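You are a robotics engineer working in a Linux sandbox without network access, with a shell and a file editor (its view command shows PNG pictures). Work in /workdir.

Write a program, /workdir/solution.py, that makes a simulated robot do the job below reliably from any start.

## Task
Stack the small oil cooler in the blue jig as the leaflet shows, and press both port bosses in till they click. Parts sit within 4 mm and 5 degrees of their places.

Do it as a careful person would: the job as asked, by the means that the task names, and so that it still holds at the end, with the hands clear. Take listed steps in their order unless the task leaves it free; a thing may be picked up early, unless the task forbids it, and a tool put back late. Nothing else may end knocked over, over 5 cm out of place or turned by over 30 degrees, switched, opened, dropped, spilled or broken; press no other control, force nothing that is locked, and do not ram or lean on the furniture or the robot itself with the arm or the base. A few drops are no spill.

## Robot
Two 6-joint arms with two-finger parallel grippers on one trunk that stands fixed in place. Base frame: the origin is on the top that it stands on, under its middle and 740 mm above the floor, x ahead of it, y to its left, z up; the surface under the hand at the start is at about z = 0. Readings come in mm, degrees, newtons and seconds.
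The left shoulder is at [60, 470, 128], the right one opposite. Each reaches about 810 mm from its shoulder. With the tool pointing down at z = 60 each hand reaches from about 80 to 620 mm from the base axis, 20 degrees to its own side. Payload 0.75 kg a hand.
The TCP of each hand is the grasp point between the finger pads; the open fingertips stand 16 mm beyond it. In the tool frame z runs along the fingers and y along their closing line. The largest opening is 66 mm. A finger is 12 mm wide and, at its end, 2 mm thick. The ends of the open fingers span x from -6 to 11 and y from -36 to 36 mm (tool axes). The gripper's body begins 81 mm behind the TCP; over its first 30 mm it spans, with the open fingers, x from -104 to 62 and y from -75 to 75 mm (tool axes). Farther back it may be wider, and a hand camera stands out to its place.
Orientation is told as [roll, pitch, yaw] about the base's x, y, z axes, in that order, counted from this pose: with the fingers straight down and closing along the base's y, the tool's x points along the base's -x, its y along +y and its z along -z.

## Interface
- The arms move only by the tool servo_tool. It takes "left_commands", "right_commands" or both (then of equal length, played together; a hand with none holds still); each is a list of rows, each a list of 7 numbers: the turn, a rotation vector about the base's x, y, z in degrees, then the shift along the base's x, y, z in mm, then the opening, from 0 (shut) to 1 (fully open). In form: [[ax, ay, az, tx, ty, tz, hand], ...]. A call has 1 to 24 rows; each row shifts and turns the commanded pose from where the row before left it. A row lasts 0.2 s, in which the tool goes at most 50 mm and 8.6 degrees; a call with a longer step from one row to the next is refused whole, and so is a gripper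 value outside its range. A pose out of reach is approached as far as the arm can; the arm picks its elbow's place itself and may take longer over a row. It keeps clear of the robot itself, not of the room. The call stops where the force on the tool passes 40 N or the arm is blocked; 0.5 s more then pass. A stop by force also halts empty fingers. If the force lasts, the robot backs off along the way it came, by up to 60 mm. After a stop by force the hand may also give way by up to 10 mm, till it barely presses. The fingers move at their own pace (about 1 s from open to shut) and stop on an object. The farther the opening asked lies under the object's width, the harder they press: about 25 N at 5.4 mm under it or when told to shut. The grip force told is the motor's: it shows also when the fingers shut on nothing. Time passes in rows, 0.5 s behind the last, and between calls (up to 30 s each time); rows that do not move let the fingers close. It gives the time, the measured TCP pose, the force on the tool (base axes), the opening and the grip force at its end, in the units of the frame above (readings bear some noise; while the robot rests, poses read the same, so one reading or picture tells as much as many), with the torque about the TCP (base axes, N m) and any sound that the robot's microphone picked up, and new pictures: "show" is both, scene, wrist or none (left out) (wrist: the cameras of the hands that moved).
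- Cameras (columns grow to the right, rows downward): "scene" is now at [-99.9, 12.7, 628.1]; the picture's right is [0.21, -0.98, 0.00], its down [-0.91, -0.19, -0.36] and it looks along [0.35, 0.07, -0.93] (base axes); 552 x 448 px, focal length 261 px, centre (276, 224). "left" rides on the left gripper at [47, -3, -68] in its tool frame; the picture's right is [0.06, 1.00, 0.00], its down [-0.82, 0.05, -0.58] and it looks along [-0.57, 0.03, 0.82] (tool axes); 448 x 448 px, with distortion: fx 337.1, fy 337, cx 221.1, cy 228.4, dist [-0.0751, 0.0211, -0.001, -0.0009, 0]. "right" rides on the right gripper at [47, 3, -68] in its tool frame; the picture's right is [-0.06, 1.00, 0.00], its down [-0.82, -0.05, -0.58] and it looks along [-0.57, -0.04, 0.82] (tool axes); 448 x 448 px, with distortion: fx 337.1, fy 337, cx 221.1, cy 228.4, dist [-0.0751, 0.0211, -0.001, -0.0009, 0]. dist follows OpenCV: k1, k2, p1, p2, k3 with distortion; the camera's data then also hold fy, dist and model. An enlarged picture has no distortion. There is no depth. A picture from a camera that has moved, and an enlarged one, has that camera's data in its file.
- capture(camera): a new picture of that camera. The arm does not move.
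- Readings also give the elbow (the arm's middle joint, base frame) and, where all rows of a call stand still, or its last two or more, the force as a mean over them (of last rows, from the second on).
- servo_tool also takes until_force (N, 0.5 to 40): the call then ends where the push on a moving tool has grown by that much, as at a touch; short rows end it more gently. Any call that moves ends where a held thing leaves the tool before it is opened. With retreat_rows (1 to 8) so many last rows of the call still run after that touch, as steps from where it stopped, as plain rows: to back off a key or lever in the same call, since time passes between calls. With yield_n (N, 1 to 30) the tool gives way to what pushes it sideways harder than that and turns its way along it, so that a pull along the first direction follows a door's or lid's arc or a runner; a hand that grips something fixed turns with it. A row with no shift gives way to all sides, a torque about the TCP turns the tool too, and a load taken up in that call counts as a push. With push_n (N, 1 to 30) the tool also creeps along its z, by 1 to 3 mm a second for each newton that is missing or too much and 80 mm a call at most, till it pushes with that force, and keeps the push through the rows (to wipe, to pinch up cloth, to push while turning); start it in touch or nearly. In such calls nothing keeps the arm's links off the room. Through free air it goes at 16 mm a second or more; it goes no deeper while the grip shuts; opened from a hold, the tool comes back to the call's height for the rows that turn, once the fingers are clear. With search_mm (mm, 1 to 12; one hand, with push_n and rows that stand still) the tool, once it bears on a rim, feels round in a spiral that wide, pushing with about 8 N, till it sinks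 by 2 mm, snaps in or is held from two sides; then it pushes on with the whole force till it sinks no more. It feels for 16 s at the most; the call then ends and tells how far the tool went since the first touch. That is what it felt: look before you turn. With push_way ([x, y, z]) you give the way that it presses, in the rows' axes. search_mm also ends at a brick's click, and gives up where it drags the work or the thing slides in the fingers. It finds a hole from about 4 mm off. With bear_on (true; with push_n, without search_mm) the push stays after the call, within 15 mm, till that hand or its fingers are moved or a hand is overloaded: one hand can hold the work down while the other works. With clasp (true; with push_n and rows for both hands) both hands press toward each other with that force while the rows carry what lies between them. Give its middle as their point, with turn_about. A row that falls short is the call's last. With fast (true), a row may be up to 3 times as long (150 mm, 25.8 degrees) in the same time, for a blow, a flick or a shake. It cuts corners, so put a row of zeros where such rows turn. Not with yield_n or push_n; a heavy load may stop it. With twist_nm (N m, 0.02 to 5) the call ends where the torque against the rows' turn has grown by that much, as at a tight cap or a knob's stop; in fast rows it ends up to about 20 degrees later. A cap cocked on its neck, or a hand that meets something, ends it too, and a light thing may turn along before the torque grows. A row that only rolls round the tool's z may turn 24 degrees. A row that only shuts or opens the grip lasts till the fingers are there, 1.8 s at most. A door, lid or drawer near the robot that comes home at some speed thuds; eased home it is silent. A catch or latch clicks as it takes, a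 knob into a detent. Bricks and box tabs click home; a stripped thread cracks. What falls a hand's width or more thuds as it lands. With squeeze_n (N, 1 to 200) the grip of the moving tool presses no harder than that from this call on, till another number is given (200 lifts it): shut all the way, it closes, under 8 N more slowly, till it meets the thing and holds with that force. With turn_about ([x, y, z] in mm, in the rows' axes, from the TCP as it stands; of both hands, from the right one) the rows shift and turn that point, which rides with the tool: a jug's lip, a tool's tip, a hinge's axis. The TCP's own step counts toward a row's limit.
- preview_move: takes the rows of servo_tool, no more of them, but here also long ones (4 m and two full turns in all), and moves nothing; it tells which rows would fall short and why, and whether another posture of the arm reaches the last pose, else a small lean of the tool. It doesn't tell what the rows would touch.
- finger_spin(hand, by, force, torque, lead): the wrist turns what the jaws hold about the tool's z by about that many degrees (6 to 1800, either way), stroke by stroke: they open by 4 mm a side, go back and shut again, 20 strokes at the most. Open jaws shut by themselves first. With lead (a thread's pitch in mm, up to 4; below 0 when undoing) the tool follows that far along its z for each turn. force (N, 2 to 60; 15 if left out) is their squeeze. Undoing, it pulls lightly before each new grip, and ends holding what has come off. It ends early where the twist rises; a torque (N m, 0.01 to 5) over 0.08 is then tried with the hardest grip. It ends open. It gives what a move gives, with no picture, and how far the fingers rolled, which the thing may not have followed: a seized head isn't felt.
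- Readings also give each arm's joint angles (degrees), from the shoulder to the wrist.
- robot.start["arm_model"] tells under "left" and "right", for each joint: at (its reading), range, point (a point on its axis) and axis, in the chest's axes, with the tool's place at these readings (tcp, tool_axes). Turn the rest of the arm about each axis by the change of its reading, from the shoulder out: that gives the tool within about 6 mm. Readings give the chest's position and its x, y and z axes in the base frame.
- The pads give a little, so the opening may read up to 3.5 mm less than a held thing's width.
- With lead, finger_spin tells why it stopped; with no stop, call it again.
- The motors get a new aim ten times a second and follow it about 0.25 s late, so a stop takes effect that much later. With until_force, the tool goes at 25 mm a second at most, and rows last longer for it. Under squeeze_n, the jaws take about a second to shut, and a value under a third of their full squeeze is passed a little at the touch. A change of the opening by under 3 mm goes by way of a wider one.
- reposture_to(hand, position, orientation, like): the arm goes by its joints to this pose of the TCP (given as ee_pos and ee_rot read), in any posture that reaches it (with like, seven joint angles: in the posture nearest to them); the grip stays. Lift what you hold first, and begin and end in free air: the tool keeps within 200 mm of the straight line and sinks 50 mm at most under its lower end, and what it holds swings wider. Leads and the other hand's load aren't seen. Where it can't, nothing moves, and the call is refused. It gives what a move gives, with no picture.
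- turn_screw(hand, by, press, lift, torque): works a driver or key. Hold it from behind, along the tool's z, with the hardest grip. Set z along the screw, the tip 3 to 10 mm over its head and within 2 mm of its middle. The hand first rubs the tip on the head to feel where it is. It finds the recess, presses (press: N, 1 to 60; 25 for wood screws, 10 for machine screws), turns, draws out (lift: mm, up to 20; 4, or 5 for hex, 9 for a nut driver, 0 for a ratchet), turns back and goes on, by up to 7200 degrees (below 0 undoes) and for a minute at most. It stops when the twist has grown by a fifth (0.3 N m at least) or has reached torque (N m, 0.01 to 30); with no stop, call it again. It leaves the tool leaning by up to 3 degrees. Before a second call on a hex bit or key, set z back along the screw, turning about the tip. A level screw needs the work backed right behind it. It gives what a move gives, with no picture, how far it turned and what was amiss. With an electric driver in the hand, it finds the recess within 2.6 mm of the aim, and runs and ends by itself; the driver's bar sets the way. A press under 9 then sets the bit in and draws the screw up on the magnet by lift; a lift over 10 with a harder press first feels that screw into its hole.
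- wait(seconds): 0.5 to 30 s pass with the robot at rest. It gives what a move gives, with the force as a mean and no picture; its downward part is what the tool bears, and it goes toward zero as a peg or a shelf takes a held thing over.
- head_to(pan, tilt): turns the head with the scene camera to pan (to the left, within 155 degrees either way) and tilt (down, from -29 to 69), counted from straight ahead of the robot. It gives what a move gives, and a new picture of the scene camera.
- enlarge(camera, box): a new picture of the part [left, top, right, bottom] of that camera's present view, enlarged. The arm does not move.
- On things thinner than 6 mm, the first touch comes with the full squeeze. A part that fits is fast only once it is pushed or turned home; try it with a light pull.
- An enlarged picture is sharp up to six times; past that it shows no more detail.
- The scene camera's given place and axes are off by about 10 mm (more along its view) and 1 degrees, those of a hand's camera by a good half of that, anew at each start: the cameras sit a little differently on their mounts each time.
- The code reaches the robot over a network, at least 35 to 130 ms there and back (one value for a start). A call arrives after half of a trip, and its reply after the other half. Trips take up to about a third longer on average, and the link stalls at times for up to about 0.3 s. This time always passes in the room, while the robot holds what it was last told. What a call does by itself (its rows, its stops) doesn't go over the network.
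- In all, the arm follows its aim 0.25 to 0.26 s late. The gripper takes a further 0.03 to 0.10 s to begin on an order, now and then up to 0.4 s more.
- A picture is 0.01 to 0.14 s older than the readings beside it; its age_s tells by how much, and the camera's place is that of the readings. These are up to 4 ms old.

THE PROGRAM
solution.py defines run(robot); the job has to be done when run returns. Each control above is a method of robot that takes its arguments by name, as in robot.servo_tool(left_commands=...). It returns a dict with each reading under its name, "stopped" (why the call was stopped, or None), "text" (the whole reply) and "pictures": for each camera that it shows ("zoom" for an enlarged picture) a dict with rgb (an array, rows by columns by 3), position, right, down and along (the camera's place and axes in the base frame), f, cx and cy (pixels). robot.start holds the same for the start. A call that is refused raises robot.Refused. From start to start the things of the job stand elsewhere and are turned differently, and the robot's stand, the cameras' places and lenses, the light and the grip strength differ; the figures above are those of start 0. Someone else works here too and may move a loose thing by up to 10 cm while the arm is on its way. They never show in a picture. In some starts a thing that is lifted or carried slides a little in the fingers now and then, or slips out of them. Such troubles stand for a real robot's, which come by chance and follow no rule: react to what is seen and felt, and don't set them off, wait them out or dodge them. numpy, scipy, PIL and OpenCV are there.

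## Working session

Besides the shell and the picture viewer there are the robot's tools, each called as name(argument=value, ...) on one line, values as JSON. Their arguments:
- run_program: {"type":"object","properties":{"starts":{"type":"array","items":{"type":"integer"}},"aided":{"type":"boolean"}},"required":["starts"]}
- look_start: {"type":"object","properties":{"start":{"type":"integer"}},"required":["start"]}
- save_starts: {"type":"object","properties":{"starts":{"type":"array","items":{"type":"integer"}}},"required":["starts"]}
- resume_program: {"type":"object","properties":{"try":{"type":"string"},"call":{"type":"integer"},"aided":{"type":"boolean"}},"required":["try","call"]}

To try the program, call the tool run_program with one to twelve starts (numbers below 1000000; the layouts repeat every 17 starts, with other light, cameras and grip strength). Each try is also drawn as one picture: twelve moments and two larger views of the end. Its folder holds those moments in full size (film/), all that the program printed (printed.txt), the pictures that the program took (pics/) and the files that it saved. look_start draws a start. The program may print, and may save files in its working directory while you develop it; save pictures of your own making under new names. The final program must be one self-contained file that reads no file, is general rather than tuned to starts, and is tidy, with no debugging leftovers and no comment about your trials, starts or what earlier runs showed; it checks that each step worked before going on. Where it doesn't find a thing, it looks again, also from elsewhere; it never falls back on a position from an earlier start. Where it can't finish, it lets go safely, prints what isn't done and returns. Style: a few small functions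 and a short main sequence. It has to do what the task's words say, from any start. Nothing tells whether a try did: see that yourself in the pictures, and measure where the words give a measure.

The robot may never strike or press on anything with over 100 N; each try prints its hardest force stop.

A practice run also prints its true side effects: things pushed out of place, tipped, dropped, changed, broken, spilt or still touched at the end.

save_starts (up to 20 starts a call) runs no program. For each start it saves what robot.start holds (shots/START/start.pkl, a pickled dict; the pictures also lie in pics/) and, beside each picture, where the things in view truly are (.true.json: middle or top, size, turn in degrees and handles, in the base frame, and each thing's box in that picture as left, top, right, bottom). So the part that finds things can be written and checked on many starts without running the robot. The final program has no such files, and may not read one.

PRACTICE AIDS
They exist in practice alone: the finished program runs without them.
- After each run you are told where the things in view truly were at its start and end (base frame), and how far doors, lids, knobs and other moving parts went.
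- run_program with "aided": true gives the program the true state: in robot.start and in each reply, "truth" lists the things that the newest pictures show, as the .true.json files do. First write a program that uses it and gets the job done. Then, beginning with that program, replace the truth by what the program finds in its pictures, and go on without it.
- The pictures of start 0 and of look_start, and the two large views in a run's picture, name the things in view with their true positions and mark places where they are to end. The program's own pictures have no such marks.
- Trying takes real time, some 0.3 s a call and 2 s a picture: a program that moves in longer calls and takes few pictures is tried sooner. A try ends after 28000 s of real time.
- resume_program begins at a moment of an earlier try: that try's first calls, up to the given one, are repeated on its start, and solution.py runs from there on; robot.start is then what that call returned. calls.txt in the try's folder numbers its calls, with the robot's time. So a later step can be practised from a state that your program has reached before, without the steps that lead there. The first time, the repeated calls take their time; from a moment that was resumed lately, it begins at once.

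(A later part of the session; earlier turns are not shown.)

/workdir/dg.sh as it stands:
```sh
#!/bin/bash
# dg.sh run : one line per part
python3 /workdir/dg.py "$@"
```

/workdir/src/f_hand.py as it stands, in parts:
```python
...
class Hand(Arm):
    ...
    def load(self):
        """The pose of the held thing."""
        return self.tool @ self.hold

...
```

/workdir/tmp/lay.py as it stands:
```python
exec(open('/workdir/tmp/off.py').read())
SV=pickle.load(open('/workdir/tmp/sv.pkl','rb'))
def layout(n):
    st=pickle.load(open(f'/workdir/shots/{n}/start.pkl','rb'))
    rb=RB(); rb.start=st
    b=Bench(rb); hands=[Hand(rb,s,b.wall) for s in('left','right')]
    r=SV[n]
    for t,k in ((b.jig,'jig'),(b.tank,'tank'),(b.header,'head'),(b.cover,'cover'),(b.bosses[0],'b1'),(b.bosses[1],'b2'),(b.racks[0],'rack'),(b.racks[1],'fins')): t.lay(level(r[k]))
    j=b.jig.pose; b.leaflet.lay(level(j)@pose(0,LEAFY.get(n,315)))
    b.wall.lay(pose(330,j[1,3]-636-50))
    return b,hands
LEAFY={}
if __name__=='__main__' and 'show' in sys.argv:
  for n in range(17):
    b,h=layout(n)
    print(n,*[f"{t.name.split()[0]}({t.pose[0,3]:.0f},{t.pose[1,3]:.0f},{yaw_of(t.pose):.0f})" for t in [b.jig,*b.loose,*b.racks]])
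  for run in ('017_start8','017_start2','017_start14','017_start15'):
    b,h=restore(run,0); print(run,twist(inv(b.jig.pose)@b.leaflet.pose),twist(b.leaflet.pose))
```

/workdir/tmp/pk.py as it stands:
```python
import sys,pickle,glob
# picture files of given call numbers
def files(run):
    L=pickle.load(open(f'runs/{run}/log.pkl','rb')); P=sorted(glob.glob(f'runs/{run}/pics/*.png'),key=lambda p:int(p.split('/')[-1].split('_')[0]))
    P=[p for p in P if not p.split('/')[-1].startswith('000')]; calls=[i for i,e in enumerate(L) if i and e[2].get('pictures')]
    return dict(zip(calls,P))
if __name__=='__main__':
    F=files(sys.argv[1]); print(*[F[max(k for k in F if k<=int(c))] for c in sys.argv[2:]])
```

```bash
cd /workdir && ./dg.sh 039 | cut -c1-520; grep -v "scan" runs/039_start57/log.txt | tail -32 | cut -c1-220
```

```text
039_start46 lowerL0 tube1L10 tube2L10 tube3L10 tube4L0 tube5L0 tube6L0 side1L20 side2L0 fin7R20 fin6R10 fin5R10 fin4R10 fin3R0 fin2R0 fin1R0 headerR0 upperR-10 boss1L10 snap boss2L0 snap 714 ALL DONE 721 cpu 127
039_start47 lowerL0 tube1L10 tube6L20x2 tube2L10 tube3L10 tube4L10 tube5L0<1.00 -1.9 -1.1> side1R30 side2L0<1.00 -1.9 -0.8> fin7R10 fin6R0 fin5R0 fin4R10 fin3R0x2 fin2R0x2 fin1R0 headerR10 upperR10 boss2L20 snap boss1L0x2<1.00 -2.0 -0.5> snap 864 ALL DONE 871 cpu 134
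039_start48 lowerL10 tube1R30 tube2R30 tube6L30 tube5L30 tube3L20 tube4L20 side1R20 side2L10 fin7R0x2 fin6R0 fin5R0 fin4R0 fin3R0 fin2R0 fin1R0 headerR0 upperR0 boss2R10 snap boss1L20 snap 709 ALL DONE 716 cpu 125
039_start49 lowerL0 tube1L0 tube2L10 tube3L10 tube4L0 tube5L0 tube6L0 side1L20 side2L0 fin7R-10 fin6R10 fin5R10 fin4R10 fin3R0 fin2R0 fin1R0x3 headerR0 upperR-10 boss2L10 snap boss1L0 snap 734 ALL DONE 741 cpu 137
039_start50 lowerL10 tube6L20 tube5L20 tube1L20 tube2L10 tube3L10 tube4L10 side1L30 side2L0 fin7R0 fin6R0x2 fin5R0 fin4R0x2 fin3R0x2 fin2R0x2 fin1R0 headerR0 upperR0 boss1R30 
   !!640 trouble the right hand gets no view of the boss 1 
   649 recovered [array([ 21.9, 175.9,  -0. ]), array([361.8, 289.8,  -0.2])] boss2L30 snap boss1L0 snap 718 ALL DONE 725 cpu 143
039_start51 lowerL-10 tube1L10 tube2L10 tube3L10 tube4L0 tube5L0 tube6L0 side1L20 side2L0 fin1R-20 fin7R10 fin6R10 fin5R10 fin4R0 fin3R0 fin2R0 headerR0 upperR0 boss2L10 snap boss1L-20x4<1.00 -2.0 0.6> snap 
   !!756 pop 760 ALL DONE 767 cpu 125
039_start52 lowerL0 tube1L10 tube2L10 tube3L10<1.00 -1.8 -0.2> tube4L0 tube5L0 tube6L0 side1L20 side2L0 fin1R-20x2 fin7R10<1.00 -2.0 0.4> fin6R10x2<1.00 -1.9 -0.2> fin5R10 fin4R0<1.00 -2.0 0.9> fin3R0 fin2R0 headerR0 
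   !!584 trouble the right hand does not see the header plate where it was 
   593 recovered [array([ 134.9, -257.2,   88.1]), array([  59.8, -247. ,  103.3]), array([219.7, 181.7,   0.1]), array([118.7, 357.8,  -0.4])] headerR0 upperR0 boss1L10 snap boss2L-20x4<1.00 -3.1 0.6> snap 774 ALL DONE 781 cpu 132
039_start53 lowerL0 
   !!53 stopped in row 10 (left hand): the held thing left the tool; the commanded pose is now the measured one 
   !!53 trouble the left arm did not get there: stopped in row 10 (left hand): the held thing left the tool; the comma 
   63 recovered [array([  4. , 174.9, 177.7]), array([  89.3, -269.1,   75.5]), array([ -36.4, -209.6,  106.8]), array([-61.1, 301.8,  -0. ]), array([238.2, 124.8,  -0.1])] lowerL0 tube1L10 tube2L20 tube3L20 tube4L10 tube5L10 tube6L0<1.00 -1.9 -0.3> side1R30 side2L0 fin7R0 fin6R0 fin5R0 fin4R0 fin3R20x2 fin2R20 fin1R30 headerR-10 upperR-10 boss2R20 snap boss1L0 snap 829 ALL DONE 836 cpu 140
039_start54 lowerL0 tube1L10 tube2L10 tube3L10 tube4L0 tube5L0 tube6L0 side1L20 side2L0 fin7R-10 fin6R10 fin5R10 fin4R0 fin1R0 fin3R0 fin2R0 headerR0 upperR10 boss2L-10 snap boss1L-20 snap 794 ALL DONE 801 cpu 120
039_start55 lowerL0 tube1L10 tube2L20x2 tube3L10 tube4L10 tube5L10x2 tube6L10 side1L30 side2L0 fin7R0 fin6R0 fin5R0 fin4R0 fin3R10 fin1R0 fin2R0 headerR-10 upperR10 boss2L-20x4 snap boss1L0 snap 821 ALL DONE 828 cpu 119
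039_start56 lowerL0 tube1L10 tube2L10 tube3L10 tube4L0 tube5L0 tube6L0 side1L20 side2L0 fin1R-20<1.00 1.8 0.8> fin7R10<1.00 -1.7 -0.4> fin6R10<1.00 -2.3 -0.6> fin5R0<1.00 -1.8 -1.2> fin4R0<1.00 -2.3 0.7> fin3R0 fin2R0 headerR0<1.00 -1.7 0.4> upperR10 boss1L10 
   !!697 trouble the left hand does not see the boss 1 where it was 
   711 recovered [array([ 73.8, 173.9,  -2.3]), array([284.6,  48.5,  -0. ])] boss1L-10x2<1.00 -2.2 -0.3> snap boss2L-10<1.00 2.2 -0.8> snap 816 ALL DONE 823 cpu 139
039_start57 lowerL0x2 tube1L10 
   !!120 trouble no hand can take the tube 2 to its place 
   129 recovered [array([  80.9, -253. ,   80.7]), array([ -33.5, -236.8,  115.9]), array([-34.2, 241.4,  -0.5]), array([209.3,  48.3,   0.1])] 
   !!129 trouble no hand can take the tube 2 to its place 
   134 recovered [array([  80.9, -253. ,   80.7]), array([ -33.5, -236.8,  115.9]), array([-34.2, 241.4,  -0.5]), array([209.3,  48.3,   0. ])] 
   !!134 trouble no hand can take the tube 2 to its place 
   139 recovered [array([  80.9, -253. ,   80.7]), array([ -33.5, -236.8,  115.9]), array([-34.2, 241.4,  -0.6]), array([209.3,  48.3,   0. ])] 
   !!139 trouble no hand can take the tube 2 to its place 
   144 recovered [array([  80.9, -253. ,   80.7]), array([ -33.3, -236.7,  115.9]), array([-34.2, 241.4,  -0.5]), array([209.3,  48.3,   0. ])] 
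   !!144 trouble no hand can take the tube 2 to its place 147 cpu 82
101   fit029 see_held 0.76 [-0.  0.  0.  0. -0.  0.] [0.5 0.2 0.4 0.2 0.4 0.5]
104   fit030 see_held 0.77 [-0.1  0.   0.   0.   0.1  0. ] [0.5 0.2 0.4 0.2 0.4 0.5]
104   fit031 fit_group 0.61 [ 0.2  0.1  0.   0.3 -0.   0.3] [0.5 0.7 1.3 0.8 1.  0.6]
105   fit032 measure 0.0 [0. 0. 0. 0. 0. 0.] [0.8 0.9 1.4 0.9 1.1 0.8]
105 first t 175.7 gap 34.7 F [-0.7, 5.3, -2.2] err [-1.7 -0.9 -4.5 -0.3  0.7 -0.4] fix [-12.4   8.9  -1.2] [1.9 0.6 3.1] 
112   fit033 see_held 0.77 [ 0. -0. -0. -0. -0.  0.] [0.5 0.2 0.4 0.2 0.4 0.5]
112   fit034 fit_group 0.62 [ 0.   0.2  0.1  0.  -0.   0. ] [0.4 0.4 0.8 0.4 0.4 0.3]
113   fit035 measure 0.0 [0. 0. 0. 0. 0. 0.] [0.8 0.7 1.  0.5 0.6 0.6]
113 hover t 185.3 gap 34.7 F [0.4, -6.5, -0.1] err [-0.6 -0.2  0.3 -0.1  0.1  0.2] fix [-12.3   8.9  -1.2] [1.9 0.6 3.1] 
114 lowered 8.0 t 188.2 gap 34.7 F [0.8, -3.5, 0.5] err [-0.5  0.2  8.3  0.2 -0.1 -0.1] fix [-12.3   8.9  -1.2] [1.9 0.6 3.1] 
115 lowered -2 t 190.2 gap 34.7 F [-0.6, -2.9, 2.0] err [ 0.1 -0.   0.6  0.1 -0.2 -0.1] fix [-12.3   8.9  -1.2] [1.9 0.6 3.1] 
120   fit036 shows 0.82 [-0.   0.1 -0.  -0.  -0.3 -0.8] [0.7 1.  0.5 0.5 0.4 0.6]
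120 tube 1 placed 1 [-0.   0.1 -0.  -0.  -0.3 -0.8]
120 checkpoint 2
120 !! trouble no hand can take the tube 2 to its place
128 stances [89. 77. 46. 54.]
129 stances [85. 77. 43. 51.]
129 recovered [array([  80.9, -253. ,   80.7]), array([ -33.5, -236.8,  115.9]), array([-34.2, 241.4,  -0.5]), array([209.3,  48.3,   0.1])]
129 !! trouble no hand can take the tube 2 to its place
133 stances [89. 77. 46. 55.]
134 stances [84. 77. 43. 51.]
134 recovered [array([  80.9, -253. ,   80.7]), array([ -33.5, -236.8,  115.9]), array([-34.2, 241.4,  -0.5]), array([209.3,  48.3,   0. ])]
134 !! trouble no hand can take the tube 2 to its place
138 stances [89. 77. 45. 54.]
139 stances [84. 77. 43. 50.]
139 recovered [array([  80.9, -253. ,   80.7]), array([ -33.5, -236.8,  115.9]), array([-34.2, 241.4,  -0.6]), array([209.3,  48.3,   0. ])]
139 !! trouble no hand can take the tube 2 to its place
143 stances [89. 77. 47. 54.]
144 stances [84. 77. 43. 51.]
144 recovered [array([  80.9, -253. ,   80.7]), array([ -33.3, -236.7,  115.9]), array([-34.2, 241.4,  -0.5]), array([209.3,  48.3,   0. ])]
144 !! trouble no hand can take the tube 2 to its place
147 cpu 82
```

```bash
cd /workdir && cat tmp/off.py; cat tmp/pl.py; grep -n "==\|placed\|jig\[" runs/039_start57/log.txt | cut -c1-420; cat explib.py; sed -n 115,135p runs/039_start57/calls.txt | cut -c1-200
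```

```text
import sys; sys.path.insert(0,'/workdir')
import pickle,glob,numpy as np
np.set_printoptions(precision=1,suppress=True,linewidth=200)
src=''.join(open(p).read() for p in sorted(glob.glob('/workdir/src/[a-w]_*.py')))
exec(compile(src,'sol','exec'),globals())
class RB:
    def preview_move(s,**k): return {'text':'ok'}
_rb=RB()
class _U(pickle.Unpickler):
    def persistent_load(s,k): return _rb if k=='robot' else globals()[k]
def restore(run,tag): return _U(open(f'/workdir/runs/{run}/state/{tag}.pkl','rb')).load()
def note(*a): print(*a)
def dbg(*a): pass
_restore=restore
def restore(run,tag):
    b,h=_restore(run,tag)
    for t in b.things: t.__dict__.setdefault('tried',[])
    for x in h: x.fixes={k:(*v,np.zeros(6))[:3] for k,v in x.fixes.items()}
    return b,h
exec(open('/workdir/tmp/lay.py').read())
import time
SV[5]['fins']=pose(275,-296,0,rz=110)
for n in [int(a) for a in sys.argv[1:]] or range(17):
    b,hands=layout(n); out=[]; t=time.time()
    out.append([way_when_stacked(b,hands,x) for x in b.bosses]); out.append(round(time.time()-t))
    for step in steps(b):
        things = sorted([t for t in step.things if t.rack is not b.jig], key=lambda t: t.pose[1, 3]); seat=step.support.pose@step.seat
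        w = choose(b, hands, things[::max(1, len(things) - 1)], seat, step.entry)
        if w:
            thing,hand,grasp,pitch,lean,turn,height=w; g=apply(grasp,PAD)
            out.append(f"{thing.name[:2]}{hand.side[0].upper()}{-twist(grasp @ DOWN)[4]:.0f}"+(f"z{g[2]:.0f}" if thing.shape in(TUBE,PLATE) and g[2]>77 else '')+(f"x{g[0]:.0f}" if abs(g[0])>1 else '')+(f'/{lean}' if lean else ''))
            for h in hands: h.parked=h is not hand
        else: thing=things[0]; turn=0; out.append(f'**{thing.name}**')
        thing.lay(seat@pose(rz=turn),b.jig)
    print(n,round(time.time()-t),*out,flush=True)
13:10 jig[ 99. -45. -90.] wall[ 327. -737.    0.] leaflet[409.   6. -95.] lower tank[ 66. 291.  96.] header plate[  81. -253.   81.] upper tank[ -33. -237.  116.] boss 1[-34. 241.  -0.] boss 2[209.  48.  -0.] tube rack[214. 263.  77.] fin rack[ 192. -285.   82.]
17:36 == lower tank left 0.0 [22.  0. 17.] 0 0 42.0
50:82 lower tank placed 1 [-0.3 -0.2 -0.   0.1 -0.   0.1]
52:84 == tube 1 left 10.0 [ 0.  0. 76.] 0 0 57.99999999999999
72:120 tube 1 placed 1 [-0.   0.1 -0.  -0.  -0.3 -0.8]
import numpy as np, json, pickle, time
from scipy.spatial.transform import Rotation as Rot
R0=np.diag([-1.,1,-1])
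def rpy(r,p,y): return Rot.from_euler('xyz',[r,p,y],degrees=True).as_matrix()@R0
class Log:
    def __init__(s,robot):
        s.robot=robot; s.log=[('start',{},s.strip(robot.start))]; s.last=robot.start; s.Refused=robot.Refused; s.start=robot.start
    def strip(s,r):
        r=dict(r)
        if 'pictures' in r: r['pictures']={c:{k:v for k,v in p.items() if k!='rgb'} for c,p in r['pictures'].items()}
        return r
    def __getattr__(s,name):
        def f(**kw):
            t=time.time()
            r=getattr(s.robot,name)(**kw)
            q=s.strip(r); q['real']=time.time()-t
            s.log.append((name,kw,q))
            if 'left_ee_pos' in r: s.last=r
            for l in r.get('text','').split('\n'):
                if 'note' in s.__dict__ and any(w in l for w in ('leant','heard','stopped in','out of reach, app')): s.note('!!',l[:200])
            return r
        return f
    def save(s): pickle.dump(s.log,open('log.pkl','wb'))
class Arm:
    def __init__(s,rb,side):
        s.rb=rb; s.side=side; s.p,s.R=s.read(); s.g=1
    def read(s):
        r=s.rb.last
        return np.array(r[s.side+'_ee_pos']), rpy(*r[s.side+'_ee_rot'])
    def go(s,p=None,R=None,g=None,step=30,hold=1,**kw):
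        p=s.p if p is None else np.array(p,float); R=s.R if R is None else R; g=s.g if g is None else g
        d=p-s.p; w=Rot.from_matrix(R@s.R.T).as_rotvec(degrees=True)
        n=int(max(1,np.ceil(np.linalg.norm(d)/step),np.ceil(np.linalg.norm(w)/8)))
        rows=[[*map(float,w/n),*map(float,d/n),g]]*n+[[0,0,0,0,0,0,g]]*hold
        for i in range(0,len(rows),24):
            r=s.rb.servo_tool(**{s.side+'_commands':rows[i:i+24]},**kw)
            if r['stopped']: print('STOP',r['stopped']); break
        s.p,s.R,s.g=p,R,g
        return r
    def show(s,tag=''):
        p,R=s.read(); r=s.rb.last
        print(tag,s.side,'cmd',s.p.round(1),'err',(p-s.p).round(1),Rot.from_matrix(R@s.R.T).as_rotvec(degrees=True).round(1),'F',r[s.side+'_wrist_force'],'q',r[s.side+'_joint angles'],'gap',r[s.side+'_finger_gap'])
115 190.2 s servo_tool
116 191.3 s servo_tool
117 193.9 s servo_tool
118 194.5 s preview_move
119 199.0 s servo_tool
120 199.1 s enlarge
121 201.9 s servo_tool
122 203.9 s servo_tool
123 204.1 s preview_move
124 207.6 s servo_tool
125 208.7 s head_to
126 208.8 s enlarge
127 209.0 s enlarge
128 214.0 s enlarge
129 214.8 s enlarge
130 217.9 s head_to
131 218.0 s enlarge
132 218.1 s enlarge
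133 223.5 s enlarge
134 224.4 s enlarge
135 228.2 s head_to
```

```bash
cd /workdir && grep -v scan runs/039_start51/log.txt | awk '$1>=690' | cut -c1-200 | tail -70
```

```text
692 == boss 1 left -20.0 [ 0.  0. 17.] 0 260 196.00044520785528
696   fit206 visit 0.92 [ 1.8 -0.5 11.5 -0.4  0.4 -0. ] 
700   fit207 fit_group 0.89 [ 2.1 -0.9 -6.3 -0.   0.  -0.3] [0.3 0.2 1.8 1.  1.  1.9]
703 gripped t 1009.7 gap 25.2 F [-0.4, -0.6, 2.7] fix [-6.3 -5.  -2.5] [ 1.2 -0.3  2.2] snap
705 lifted t 1014.3 gap 25.2 F [-0.6, -0.1, -3.5] fix [-6.3 -5.  -2.5] [ 1.2 -0.3  2.2] snap
706   fit208 see_held 0.91 [-0.2 -0.2 -1.2  0.  -0.1  0. ] [0.3 0.3 1.1 1.  1.8 1. ]
709 over t 1021.4 gap 25.2 F [-2.0, 6.9, -4.6] err [ 1.1  0.9  3.9  0.5 -1.   0.4] fix [ 0.2 -4.4  2.7] [1.4 0.2 2. ] 
710   fit209 see_held 0.92 [ 0.   0.  -0.1  0.  -0.   0. ] [0.3 0.2 0.8 0.5 1.  0.5]
713   fit210 see_held 0.91 [ 0.   0.  -0.1  0.   0.   0. ] [0.3 0.2 0.8 0.5 1.  0.5]
713   fit211 fit_group 0.93 [ 0.8 -0.2  1.   0.1 -0.   0.2] [0.5 0.5 1.8 1.2 1.2 0.6]
713 first t 1023.5 gap 25.2 F [0.6, -2.0, 2.8] err [20.7 -0.8 -1.9 -0.3  0.1 -0.2] fix [-0.5 -4.1  1.6] [1.4 0.2 1.7] 
718   fit212 see_held 0.91 [-0.  -0.  -0.1  0.  -0.   0. ] [0.3 0.2 0.8 0.5 1.  0.5]
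718   fit213 fit_group 0.94 [ 0.1  0.  -0.1  0.   0.   0. ] [0.3 1.2 0.9 0.4 0.4 0.3]
718 hover t 1028.9 gap 25.2 F [1.2, -3.3, 2.3] err [-0.4  0.1  0.1 -0.4 -0.   0.3] fix [-0.6 -4.1  1.8] [1.4 0.2 1.7] 
719 lowered 2.5 t 1030.8 gap 25.2 F [1.5, -0.4, 10.2] err [-1.7 -1.2  7.6 -0.8  0.2 -0. ] fix [-0.6 -4.1  1.8] [1.4 0.2 1.7] 
720 lowered 2.5 t 1032.4 gap 25.1 F [2.8, -3.3, 11.3] err [-0.7 -1.4  6.2 -0.7  0.2  0.2] fix [-0.6 -4.1  1.8] [1.4 0.2 1.7] 
721 lowered 2.5 t 1033.8 gap 25.1 F [2.1, -0.9, 9.3] err [ 0.  -1.3  5.8 -0.6  0.3  0.2] fix [-0.6 -4.1  1.8] [1.4 0.2 1.7] 
724   fit214 see_held 0.81 [ 0.9  0.  -0.3 -0.   0.6  0. ] [0.4 0.2 1.  0.5 2.6 0.5]
724   fit215 fit_group 0.81 [-1.  -0.2  0.7  0.1 -0.   0.7] [0.6 0.5 2.  1.2 1.2 0.6]
724 first t 1035.8 gap 25.1 F [-2.5, 6.5, -3.2] err [22.1 -0.6 -3.4  0.   0.9 -0.9] fix [ 0.5 -4.5  1. ] [1.4 0.3 1. ] 
728   fit216 see_held 0.81 [ 0.1  0.  -0.1  0.  -0.   0. ] [0.3 0.2 0.8 0.5 1.  0.5]
728   fit217 fit_group 0.92 [-0.5 -0.1  0.2 -0.  -0.  -0. ] [0.4 1.2 0.8 0.4 0.4 0.3]
728 hover t 1039.7 gap 25.1 F [-0.3, 1.1, -2.6] err [ 0.3 -0.1 -0.8 -0.2  0.2 -0.1] fix [ 1.  -4.4  0.8] [1.4 0.3 1.1] 
729 lowered 2.5 t 1041.5 gap 25.1 F [1.9, -3.1, 8.1] err [-0.5 -0.9  4.9 -0.3  0.3 -0. ] fix [ 1.  -4.4  0.8] [1.4 0.3 1.1] 
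730 lowered 0 t 1043.6 gap 25.1 F [2.4, -4.7, 4.1] err [-0.3 -0.2  5.1 -0.6 -0.1 -0.1] fix [ 1.  -4.4  0.8] [1.4 0.3 1.1] 
731 lowered -5 t 1045.4 gap 25.1 F [3.7, -4.8, 14.0] err [-0.1 -1.5  2.4 -1.1 -0.1  0.1] fix [ 1.  -4.4  0.8] [1.4 0.3 1.1] 
732 lowered -9 t 1047.2 gap 25.1 F [3.5, -2.7, 13.1] err [ 1.  -1.4  1.2 -1.4 -0.3  0.2] fix [ 1.  -4.4  0.8] [1.4 0.3 1.1] 
733 lowered -13 t 1049.1 gap 25.1 F [4.1, -4.5, 16.4] err [ 1.  -1.1 -2.3 -1.5 -0.4  0.1] fix [ 1.  -4.4  0.8] [1.4 0.3 1.1] 
736   fit218 see_held 0.64 [ 2.1  0.2  1.9 -0.   1.6  0. ] [0.5 0.2 1.  0.5 2.6 0.5]
736   fit219 see_held 0.82 [ 1.   0.2  4.9 -0.2 13.3 -4. ] [0.6 0.3 1.  1.  2.2 6. ]
736   fit220 fit_group 0.81 [-1.3  0.1 -0.3  0.  -0.1  1. ] [0.6 0.6 2.  1.2 1.2 0.5]
736 first t 1051.1 gap 25.1 F [-2.6, 5.3, -3.7] err [19.9  0.2  5.5 -0.3 13.2 -5.1] fix [ 2.5 -5.2  0.8] [1.4 0.4 0.1] 
740   fit221 see_held 0.73 [-0.7 -0.1  0.3 -0.   0.4 -0. ] [0.4 0.2 0.7 0.5 0.9 0.5]
740   fit222 fit_group 0.89 [ 0.1  0.  -0.1 -0.   0.   0. ] [0.4 1.2 0.9 0.4 0.4 0.3]
740 hover t 1055.9 gap 25.1 F [1.0, -1.7, 0.2] err [-1.   0.4 -0.1  0.1  0.4  0.3] fix [ 2.3 -5.2  0.8] [1.4 0.4 0.1] 
741 lowered 2.5 t 1058.1 gap 25.1 F [1.7, -3.3, 10.0] err [-0.6 -0.5  4.4 -0.2 -0.1  0. ] fix [ 2.3 -5.2  0.8] [1.4 0.4 0.1] 
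742 lowered 0 t 1059.5 gap 25.1 F [1.4, -3.9, 9.4] err [ 0.7 -0.7  3.5 -0.5 -0.2  0.3] fix [ 2.3 -5.2  0.8] [1.4 0.4 0.1] 
743 lowered -5 t 1061.1 gap 25.1 F [2.4, 0.5, 8.8] err [ 1.4 -0.9  1.5 -0.8 -0.4  0.1] fix [ 2.3 -5.2  0.8] [1.4 0.4 0.1] 
744 lowered -9 t 1062.9 gap 25.1 F [4.8, -5.8, 15.1] err [ 2.  -1.5  1.4 -1.3 -0.8  0.2] fix [ 2.3 -5.2  0.8] [1.4 0.4 0.1] 
745 lowered -13 t 1064.7 gap 25.1 F [2.0, 1.1, 15.0] err [ 2.3 -1.9  1.2 -1.8 -1.   0. ] fix [ 2.3 -5.2  0.8] [1.4 0.4 0.1] 
748   fit223 see_held 0.8 [ 0.8  0.   1.3 -0.   9.7 -0. ] [0.7 0.2 0.8 0.5 1.7 0.5]
748   fit224 fit_group 0.9 [-0.6 -0.7 -1.   0.3  0.   0.3] [0.5 0.4 1.2 1.  1.2 0.5]
748 first t 1066.7 gap 25.1 F [-2.2, 6.2, -2.9] err [20.2  1.2  3.9 -0.3  9.5 -0.5] fix [ 3.4 -3.4  1.7] [ 1.6  0.1 -0.2] 
751   fit225 see_held 0.81 [-0.4  0.   0.  -0.   0.7  0. ] [0.5 0.2 0.6 0.5 0.9 0.5]
751   fit226 fit_group 0.49 [-0. -0. -0.  0.  0. -0.] [0.4 1.2 1.  0.4 0.4 0.3]
751 hover t 1069.6 gap 25.1 F [1.7, -4.9, 1.8] err [-0.6  0.5  0.3 -0.1  0.7  0. ] fix [ 3.4 -3.3  1.7] [ 1.6  0.1 -0.1] 
752 lowered 2.5 t 1071.8 gap 25.1 F [2.1, -2.3, 7.9] err [ 0.7 -2.   4.4 -0.4 -0.1  0. ] fix [ 3.4 -3.3  1.7] [ 1.6  0.1 -0.1] 
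753 lowered 0 t 1073.6 gap 25.1 F [1.5, -5.6, 6.1] err [ 0.4 -0.7  4.9 -0.7 -0.3 -0. ] fix [ 3.4 -3.3  1.7] [ 1.6  0.1 -0.1] 
754 lowered -5 t 1075.2 gap 25.1 F [2.0, -2.9, 9.7] err [ 2.2 -0.5  1.  -0.8 -0.5  0.2] fix [ 3.4 -3.3  1.7] [ 1.6  0.1 -0.1] 
755 !! heard: snap
755 lowered -9 t 1077.1 gap 25.3 F [0.2, 0.2, 10.6] err [ 1.5 -0.8 -0.4 -1.1 -0.6 -0. ] fix [ 3.4 -3.3  1.7] [ 1.6  0.1 -0.1] snap
756 !! heard: pop
760   fit227 shows 0.88 [-2.   0.6 -0.  -0.  -0.1  0. ] [0.6 0.4 0.5 0.5 0.9 1. ]
760 boss 1 placed 1 [-2.   0.6 -0.  -0.  -0.1  0. ]
760 ALL DONE
767 cpu 125
```

View /workdir/runs/039_start57/film.png

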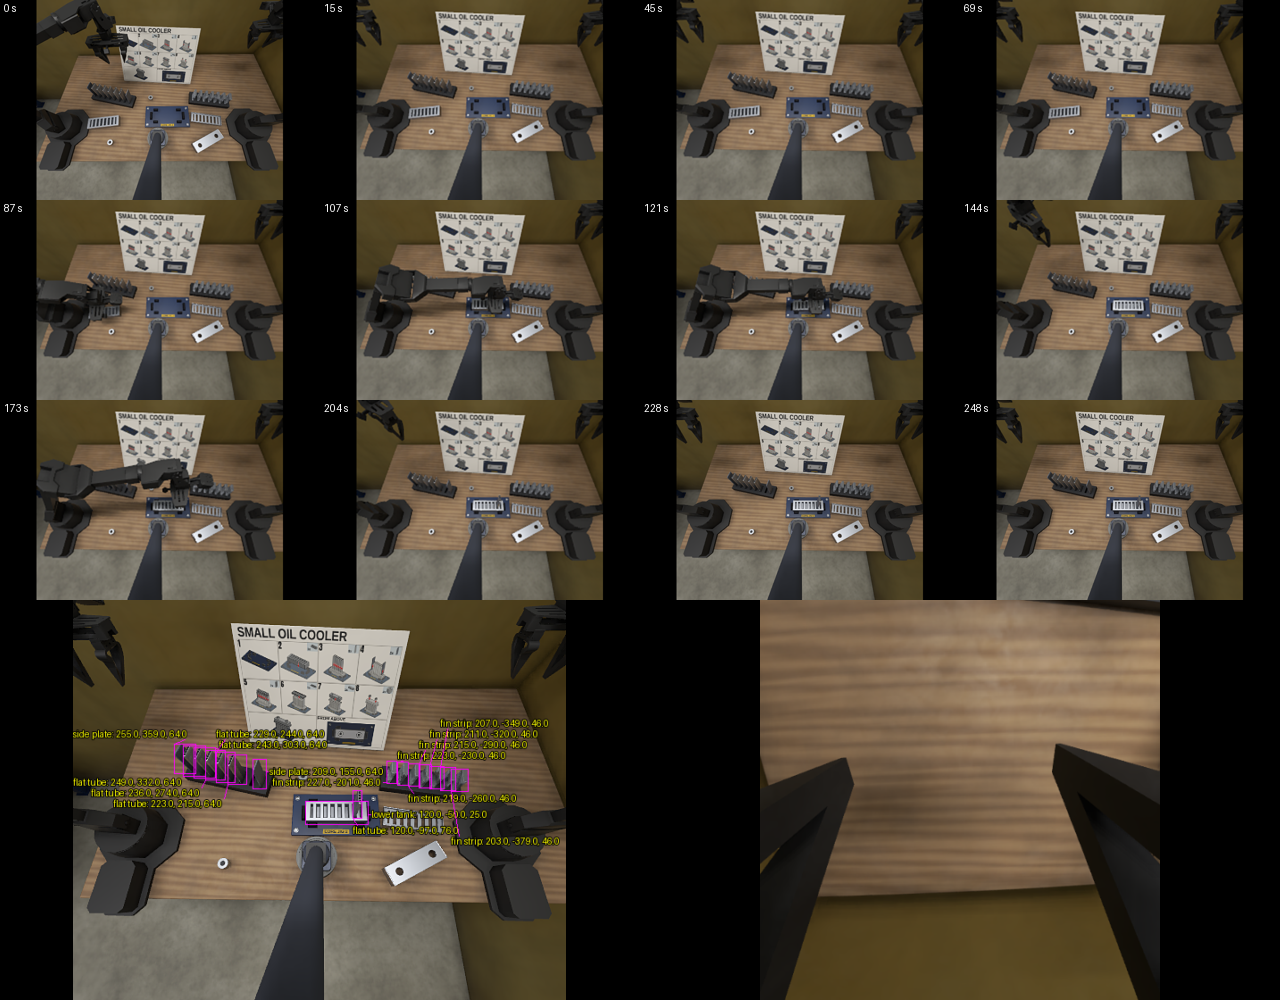

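```bash
cd /workdir && grep -l "heard: .*pop" runs/*/log.txt; grep -h "heard" runs/0[23]*/log.txt | sed 's/^[0-9]* //' | sort | uniq -c; ls runs/039_start51 runs/039_start51/film; python3 - <<'E'
import pickle
L=pickle.load(open('/workdir/runs/039_start51/log.pkl','rb'))
for i in (754,755,756,757):
    print(i,L[i][0],len(L[i][1].get('left_commands',[])),L[i][1].get('left_commands',[])[-1:]); print('\n'.join(l for l in L[i][2]['text'].split('\n') if not l.startswith(('right','chest','head'))))
E
python3 tmp/pk.py 039_start51 760 765 766 767
```

```text
runs/035_start20/log.txt
runs/039_start51/log.txt
      2 !! heard: pop
    115 !! heard: snap
      1 !! heard: thud, thud
runs/039_start51:
calls.txt
film
film.png
fits
log.pkl
log.txt
pics
printed.txt
solution.py
state

runs/039_start51/film:
00_0s.png
01_44s.png
02_84s.png
03_141s.png
04_199s.png
05_277s.png
06_384s.png
07_539s.png
08_700s.png
09_866s.png
10_1014s.png
11_1094s.png
754 servo_tool 5 [[-0.7442011539902867, -0.21000232297882354, -0.0690880697544261, 0.18444035766697198, -0.033928614626717035, 6.235781225485084, 0.0]]
time: 1075.2
left_ee_pos: [169.7, 45.4, 177.3]
left_ee_rot: [-1.3, -6.6, -6.2]
left_wrist_force: [2.0, -2.9, 9.7]
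left_torque: [0.01, -0.08, -0.04]
left_finger_gap: 25.1
left_grip_force: 32.7
left_joint angles: [78.2, 13.6, 0.0, 82.2, -5.9, 81.0, 72.6]
left_elbow: [83.6, 343.9, 406.4]
left joints allow a turn about the tool's z of: [240.0, -100.0]
755 servo_tool 6 [[-0.7580403379157165, -0.2064179399475669, 0.14274493429941226, 0.7026730006484172, 0.033207390107179435, 6.233639117692121, 0.0]]
time: 1077.1
left_ee_pos: [168.9, 45.3, 175.9]
left_ee_rot: [-1.6, -6.7, -6.4]
left_wrist_force: [0.2, 0.2, 10.6]
left_torque: [0.22, -0.05, 0.04]
left_finger_gap: 25.3
left_grip_force: 32.5
left_joint angles: [78.3, 13.4, 0.0, 82.8, -6.0, 80.3, 72.6]
left_elbow: [84.6, 346.1, 407.6]
left joints allow a turn about the tool's z of: [240.0, -100.0]
heard: snap
756 servo_tool 1 [[0.0, 0.0, 0.0, 0.0, 0.0, 0.0, 0.6727272727272727]]
time: 1079.0
left_ee_pos: [168.8, 44.8, 176.7]
left_ee_rot: [-1.6, -6.9, -6.5]
left_wrist_force: [-0.7, -1.5, 2.7]
left_mean force: [-0.07, 0.53, 1.99]
left_torque: [0.08, 0.06, 0.02]
left_finger_gap: 43.8
left_grip_force: 0.0
left_joint angles: [78.4, 13.4, 0.0, 82.6, -6.1, 80.4, 72.6]
left_elbow: [84.6, 346.1, 407.6]
left joints allow a turn about the tool's z of: [240.0, -100.0]
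heard: pop
757 servo_tool 8 [[0.7635417640715245, 0.11543307323864557, 0.06427952162181966, 0.3230176398261335, -0.7223738990417559, -6.232183110209235, 0.6727272727272727]]
time: 1081.2
left_ee_pos: [168.5, 45.1, 212.7]
left_ee_rot: [-1.7, -6.9, -6.4]
left_wrist_force: [-0.4, -1.0, -1.2]
left_torque: [-0.04, 0.02, -0.01]
left_finger_gap: 44.3
left_grip_force: 0.1
left_joint angles: [78.4, 12.9, 0.0, 76.4, -6.0, 87.0, 72.0]
left_elbow: [83.2, 346.4, 404.2]
left joints allow a turn about the tool's z of: [240.0, -100.0]
runs/039_start51/pics/816_zoom.png runs/039_start51/pics/821_scene.png runs/039_start51/pics/822_zoom.png runs/039_start51/pics/823_zoom.png
```

View /workdir/runs/039_start51/film.png

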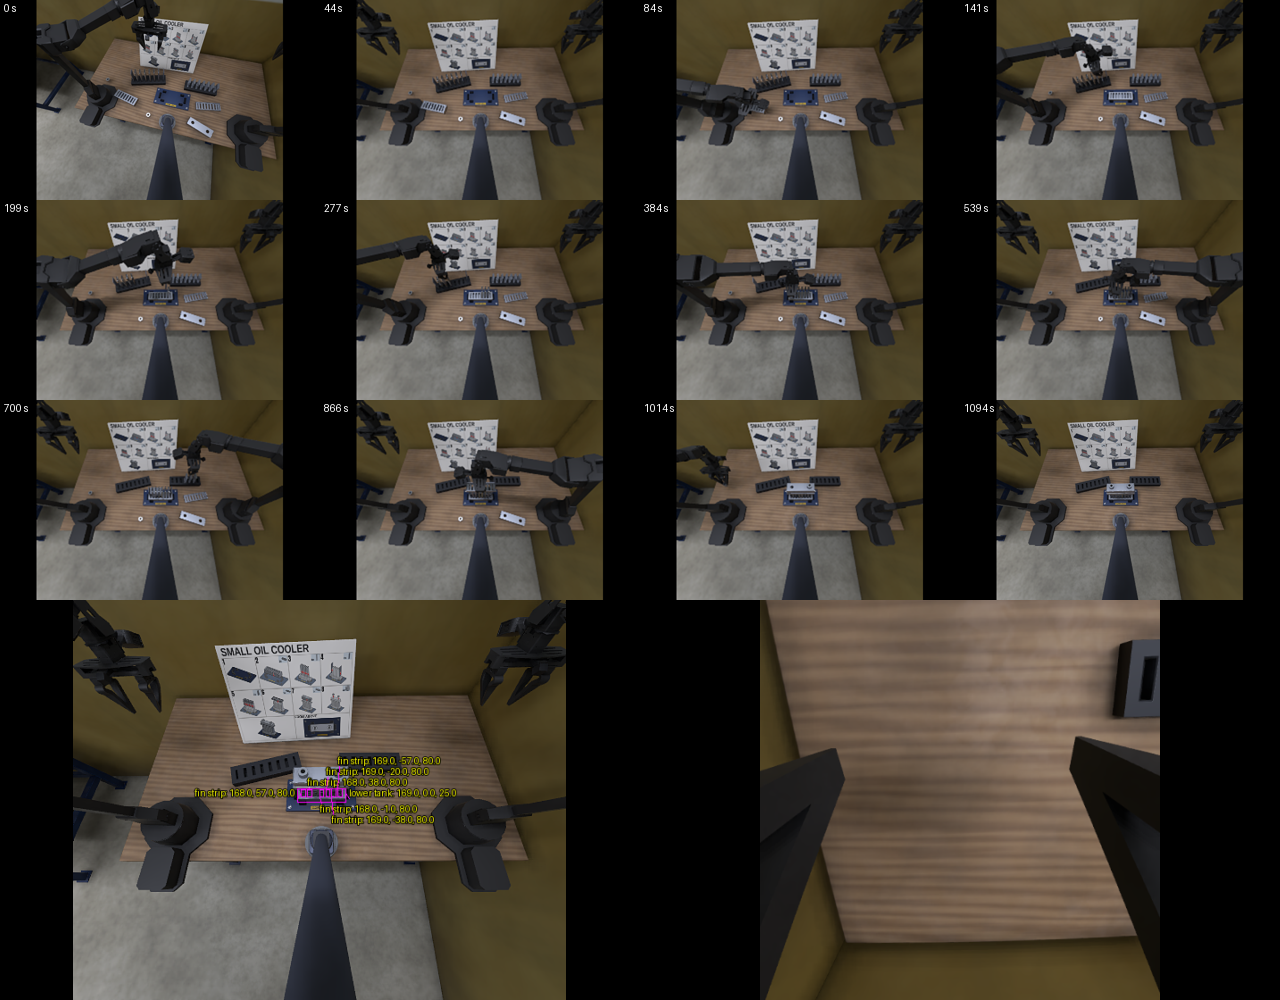

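```bash
cd /workdir && grep -v scan runs/035_start20/log.txt | grep -B22 -A10 "heard: pop" | cut -c1-200; python3 tmp/pk.py 039_start51 690; grep -n "boss 2 placed" runs/039_start51/log.txt; python3 - <<'E'
import pickle
L=pickle.load(open('/workdir/runs/039_start51/log.pkl','rb'))
print([ (i,L[i][0]) for i in range(685,693)])
E
```

```text
258 first t 346.8 gap 25.3 F [-0.3, 0.4, -1.6] err [23.  -0.6 -0.6 -0.2  0.3 -0.1] fix [-10.   10.7  -4.5] [-4.3 -1.1 -1.2] 
263   fit093 see_held 0.76 [-0.1 -0.   0.1 -0.   0.  -0. ] [0.6 0.2 0.6 0.5 0.9 0.5]
263   fit094 fit_group 0.34 [-0.6  1.  -0.2  0.  -0.  -0. ] [0.7 0.7 0.9 0.4 0.4 0.4]
263 hover t 352.1 gap 25.3 F [-1.1, 0.8, -2.8] err [-0.9  0.1  0.6  0.  -0.1  0.1] fix [-10.   10.7  -4.5] [-4.3 -1.1 -1.2] 
264 lowered 2.5 t 353.9 gap 25.3 F [1.7, -1.4, -0.1] err [ 0.6  1.3  5.2  0.5 -0.1  0.1] fix [-10.   10.7  -4.5] [-4.3 -1.1 -1.2] 
265 lowered 0 t 355.5 gap 25.3 F [-2.7, 5.0, -1.1] err [ 0.5  1.5  4.1  0.6 -0.1 -0. ] fix [-10.   10.7  -4.5] [-4.3 -1.1 -1.2] 
266 lowered -5 t 357.1 gap 25.3 F [2.1, -0.6, 9.4] err [ 0.6  1.9  4.2  0.6 -0.4  0.1] fix [-10.   10.7  -4.5] [-4.3 -1.1 -1.2] 
267 lowered -9 t 358.9 gap 25.3 F [-1.2, 5.0, 8.0] err [ 0.7  2.1  4.1  1.  -0.4  0.4] fix [-10.   10.7  -4.5] [-4.3 -1.1 -1.2] 
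268 lowered -13 t 360.9 gap 25.3 F [-0.7, 5.8, 9.0] err [ 1.4  2.9  3.9  1.4 -0.8  0.4] fix [-10.   10.7  -4.5] [-4.3 -1.1 -1.2] 
271   fit095 see_held 0.76 [-0.1  0.1  0.3 -0.   0.4  0. ] [0.8 0.2 0.7 0.5 1.7 0.5]
271   fit096 fit_group 0.13 [-2.2  1.2 -0.8 -0.   0.1  0.1] [2.1 1.6 2.7 1.2 1.2 1.4]
271 first t 362.9 gap 25.3 F [-0.9, 3.8, -3.2] err [24.3 -0.6  1.5  0.1  0.3 -0.1] fix [-10.   10.7  -4.5] [-4.3 -1.1 -1.2] 
279   fit097 see_held 0.75 [-0.1 -0.   0.1 -0.   0.  -0. ] [0.6 0.2 0.6 0.5 0.9 0.5]
279   fit098 fit_group 0.27 [ 0.2  0.4  0.1 -0.   0.   0. ] [0.7 0.7 0.9 0.4 0.4 0.4]
279 hover t 372.2 gap 25.3 F [1.5, -3.3, -2.8] err [-0.4  0.7 -0.9 -0.4  0.  -0.1] fix [-10.   10.7  -4.5] [-4.3 -1.1 -1.2] 
280 lowered 2.5 t 374.4 gap 25.3 F [1.8, -5.4, -2.5] err [ 2.   2.   6.7  0.7 -0.3  0.1] fix [-10.   10.7  -4.5] [-4.3 -1.1 -1.2] 
281 lowered 2.5 t 376.0 gap 25.3 F [-0.8, 3.2, -2.0] err [-0.4 -1.   3.6  0.   0.  -0.2] fix [-10.   10.7  -4.5] [-4.3 -1.1 -1.2] 
282 lowered 0 t 377.4 gap 25.3 F [-2.1, 4.7, -3.5] err [ 0.6 -0.2  3.   0.3 -0.1  0. ] fix [-10.   10.7  -4.5] [-4.3 -1.1 -1.2] 
283 lowered -5 t 378.9 gap 25.3 F [-0.8, 0.2, -1.6] err [ 1.1  1.6 -1.5  0.3 -0.2  0. ] fix [-10.   10.7  -4.5] [-4.3 -1.1 -1.2] 
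284 lowered -9 t 380.5 gap 25.3 F [-1.2, 2.8, 2.6] err [ 1.1  2.  -2.1  0.7 -0.5 -0. ] fix [-10.   10.7  -4.5] [-4.3 -1.1 -1.2] 
285 lowered -13 t 382.3 gap 25.3 F [0.9, 3.7, 7.1] err [ 1.2  1.9 -2.1  0.7 -0.4  0.1] fix [-10.   10.7  -4.5] [-4.3 -1.1 -1.2] 
285 !! trouble the boss 2 does not go in
290 !! heard: pop
290 lowered 14 t 398.1 gap 25.4 F [13.6, -8.1, 20.0] err [11.9  5.6 37.7  0.7 -5.9  2.4] fix [-10.5   7.5  -5.1] [-4.5 -0.9 -0.4] pop
292 !! left hand out of reach, approached as far as the arm can: row 2 (row 2: the arm would meet the robot's body; short by 11.0 mm and 3.0 degrees)
292 !! trouble the left arm did not get there: out of reach
298 !! left hand out of reach, approached as far as the arm can: row 1 (row 1: the arm would meet the robot's body; short by 14.0 mm and 2.0 degrees)
298 !! trouble the left arm did not get there: out of reach
306 lowered 14 t 419.8 gap 25.3 F [1.7, 0.5, 13.7] err [ 9.6  5.7 23.2  2.1 -2.8  0.7] fix [-10.5   7.5  -5.1] [-4.5 -0.9 -0.4] pop
308 !! left hand out of reach, approached as far as the arm can: row 2 (row 2: the arm would meet the robot's body; short by 6.0 mm and 2.0 degrees)
308 !! trouble the left arm did not get there: out of reach
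314 lowered 14 t 433.4 gap 25.4 F [0.0, -0.2, 10.4] err [ 0.  -1.5 22.  -0.3  0.1  0.2] fix [-10.5   7.5  -5.1] [-4.5 -0.9 -0.4] pop
316 !! left hand out of reach, approached as far as the arm can: row 2 (row 2: the arm would meet the robot's body; short by 4.0 mm and 0.0 degrees)
runs/039_start51/pics/736_zoom.png
416:682 boss 2 placed 1 [ 0.5 -0.1  0.   0.  -0.   0. ]
[(685, 'preview_move'), (686, 'preview_move'), (687, 'preview_move'), (688, 'preview_move'), (689, 'preview_move'), (690, 'preview_move'), (691, 'preview_move'), (692, 'preview_move')]
```

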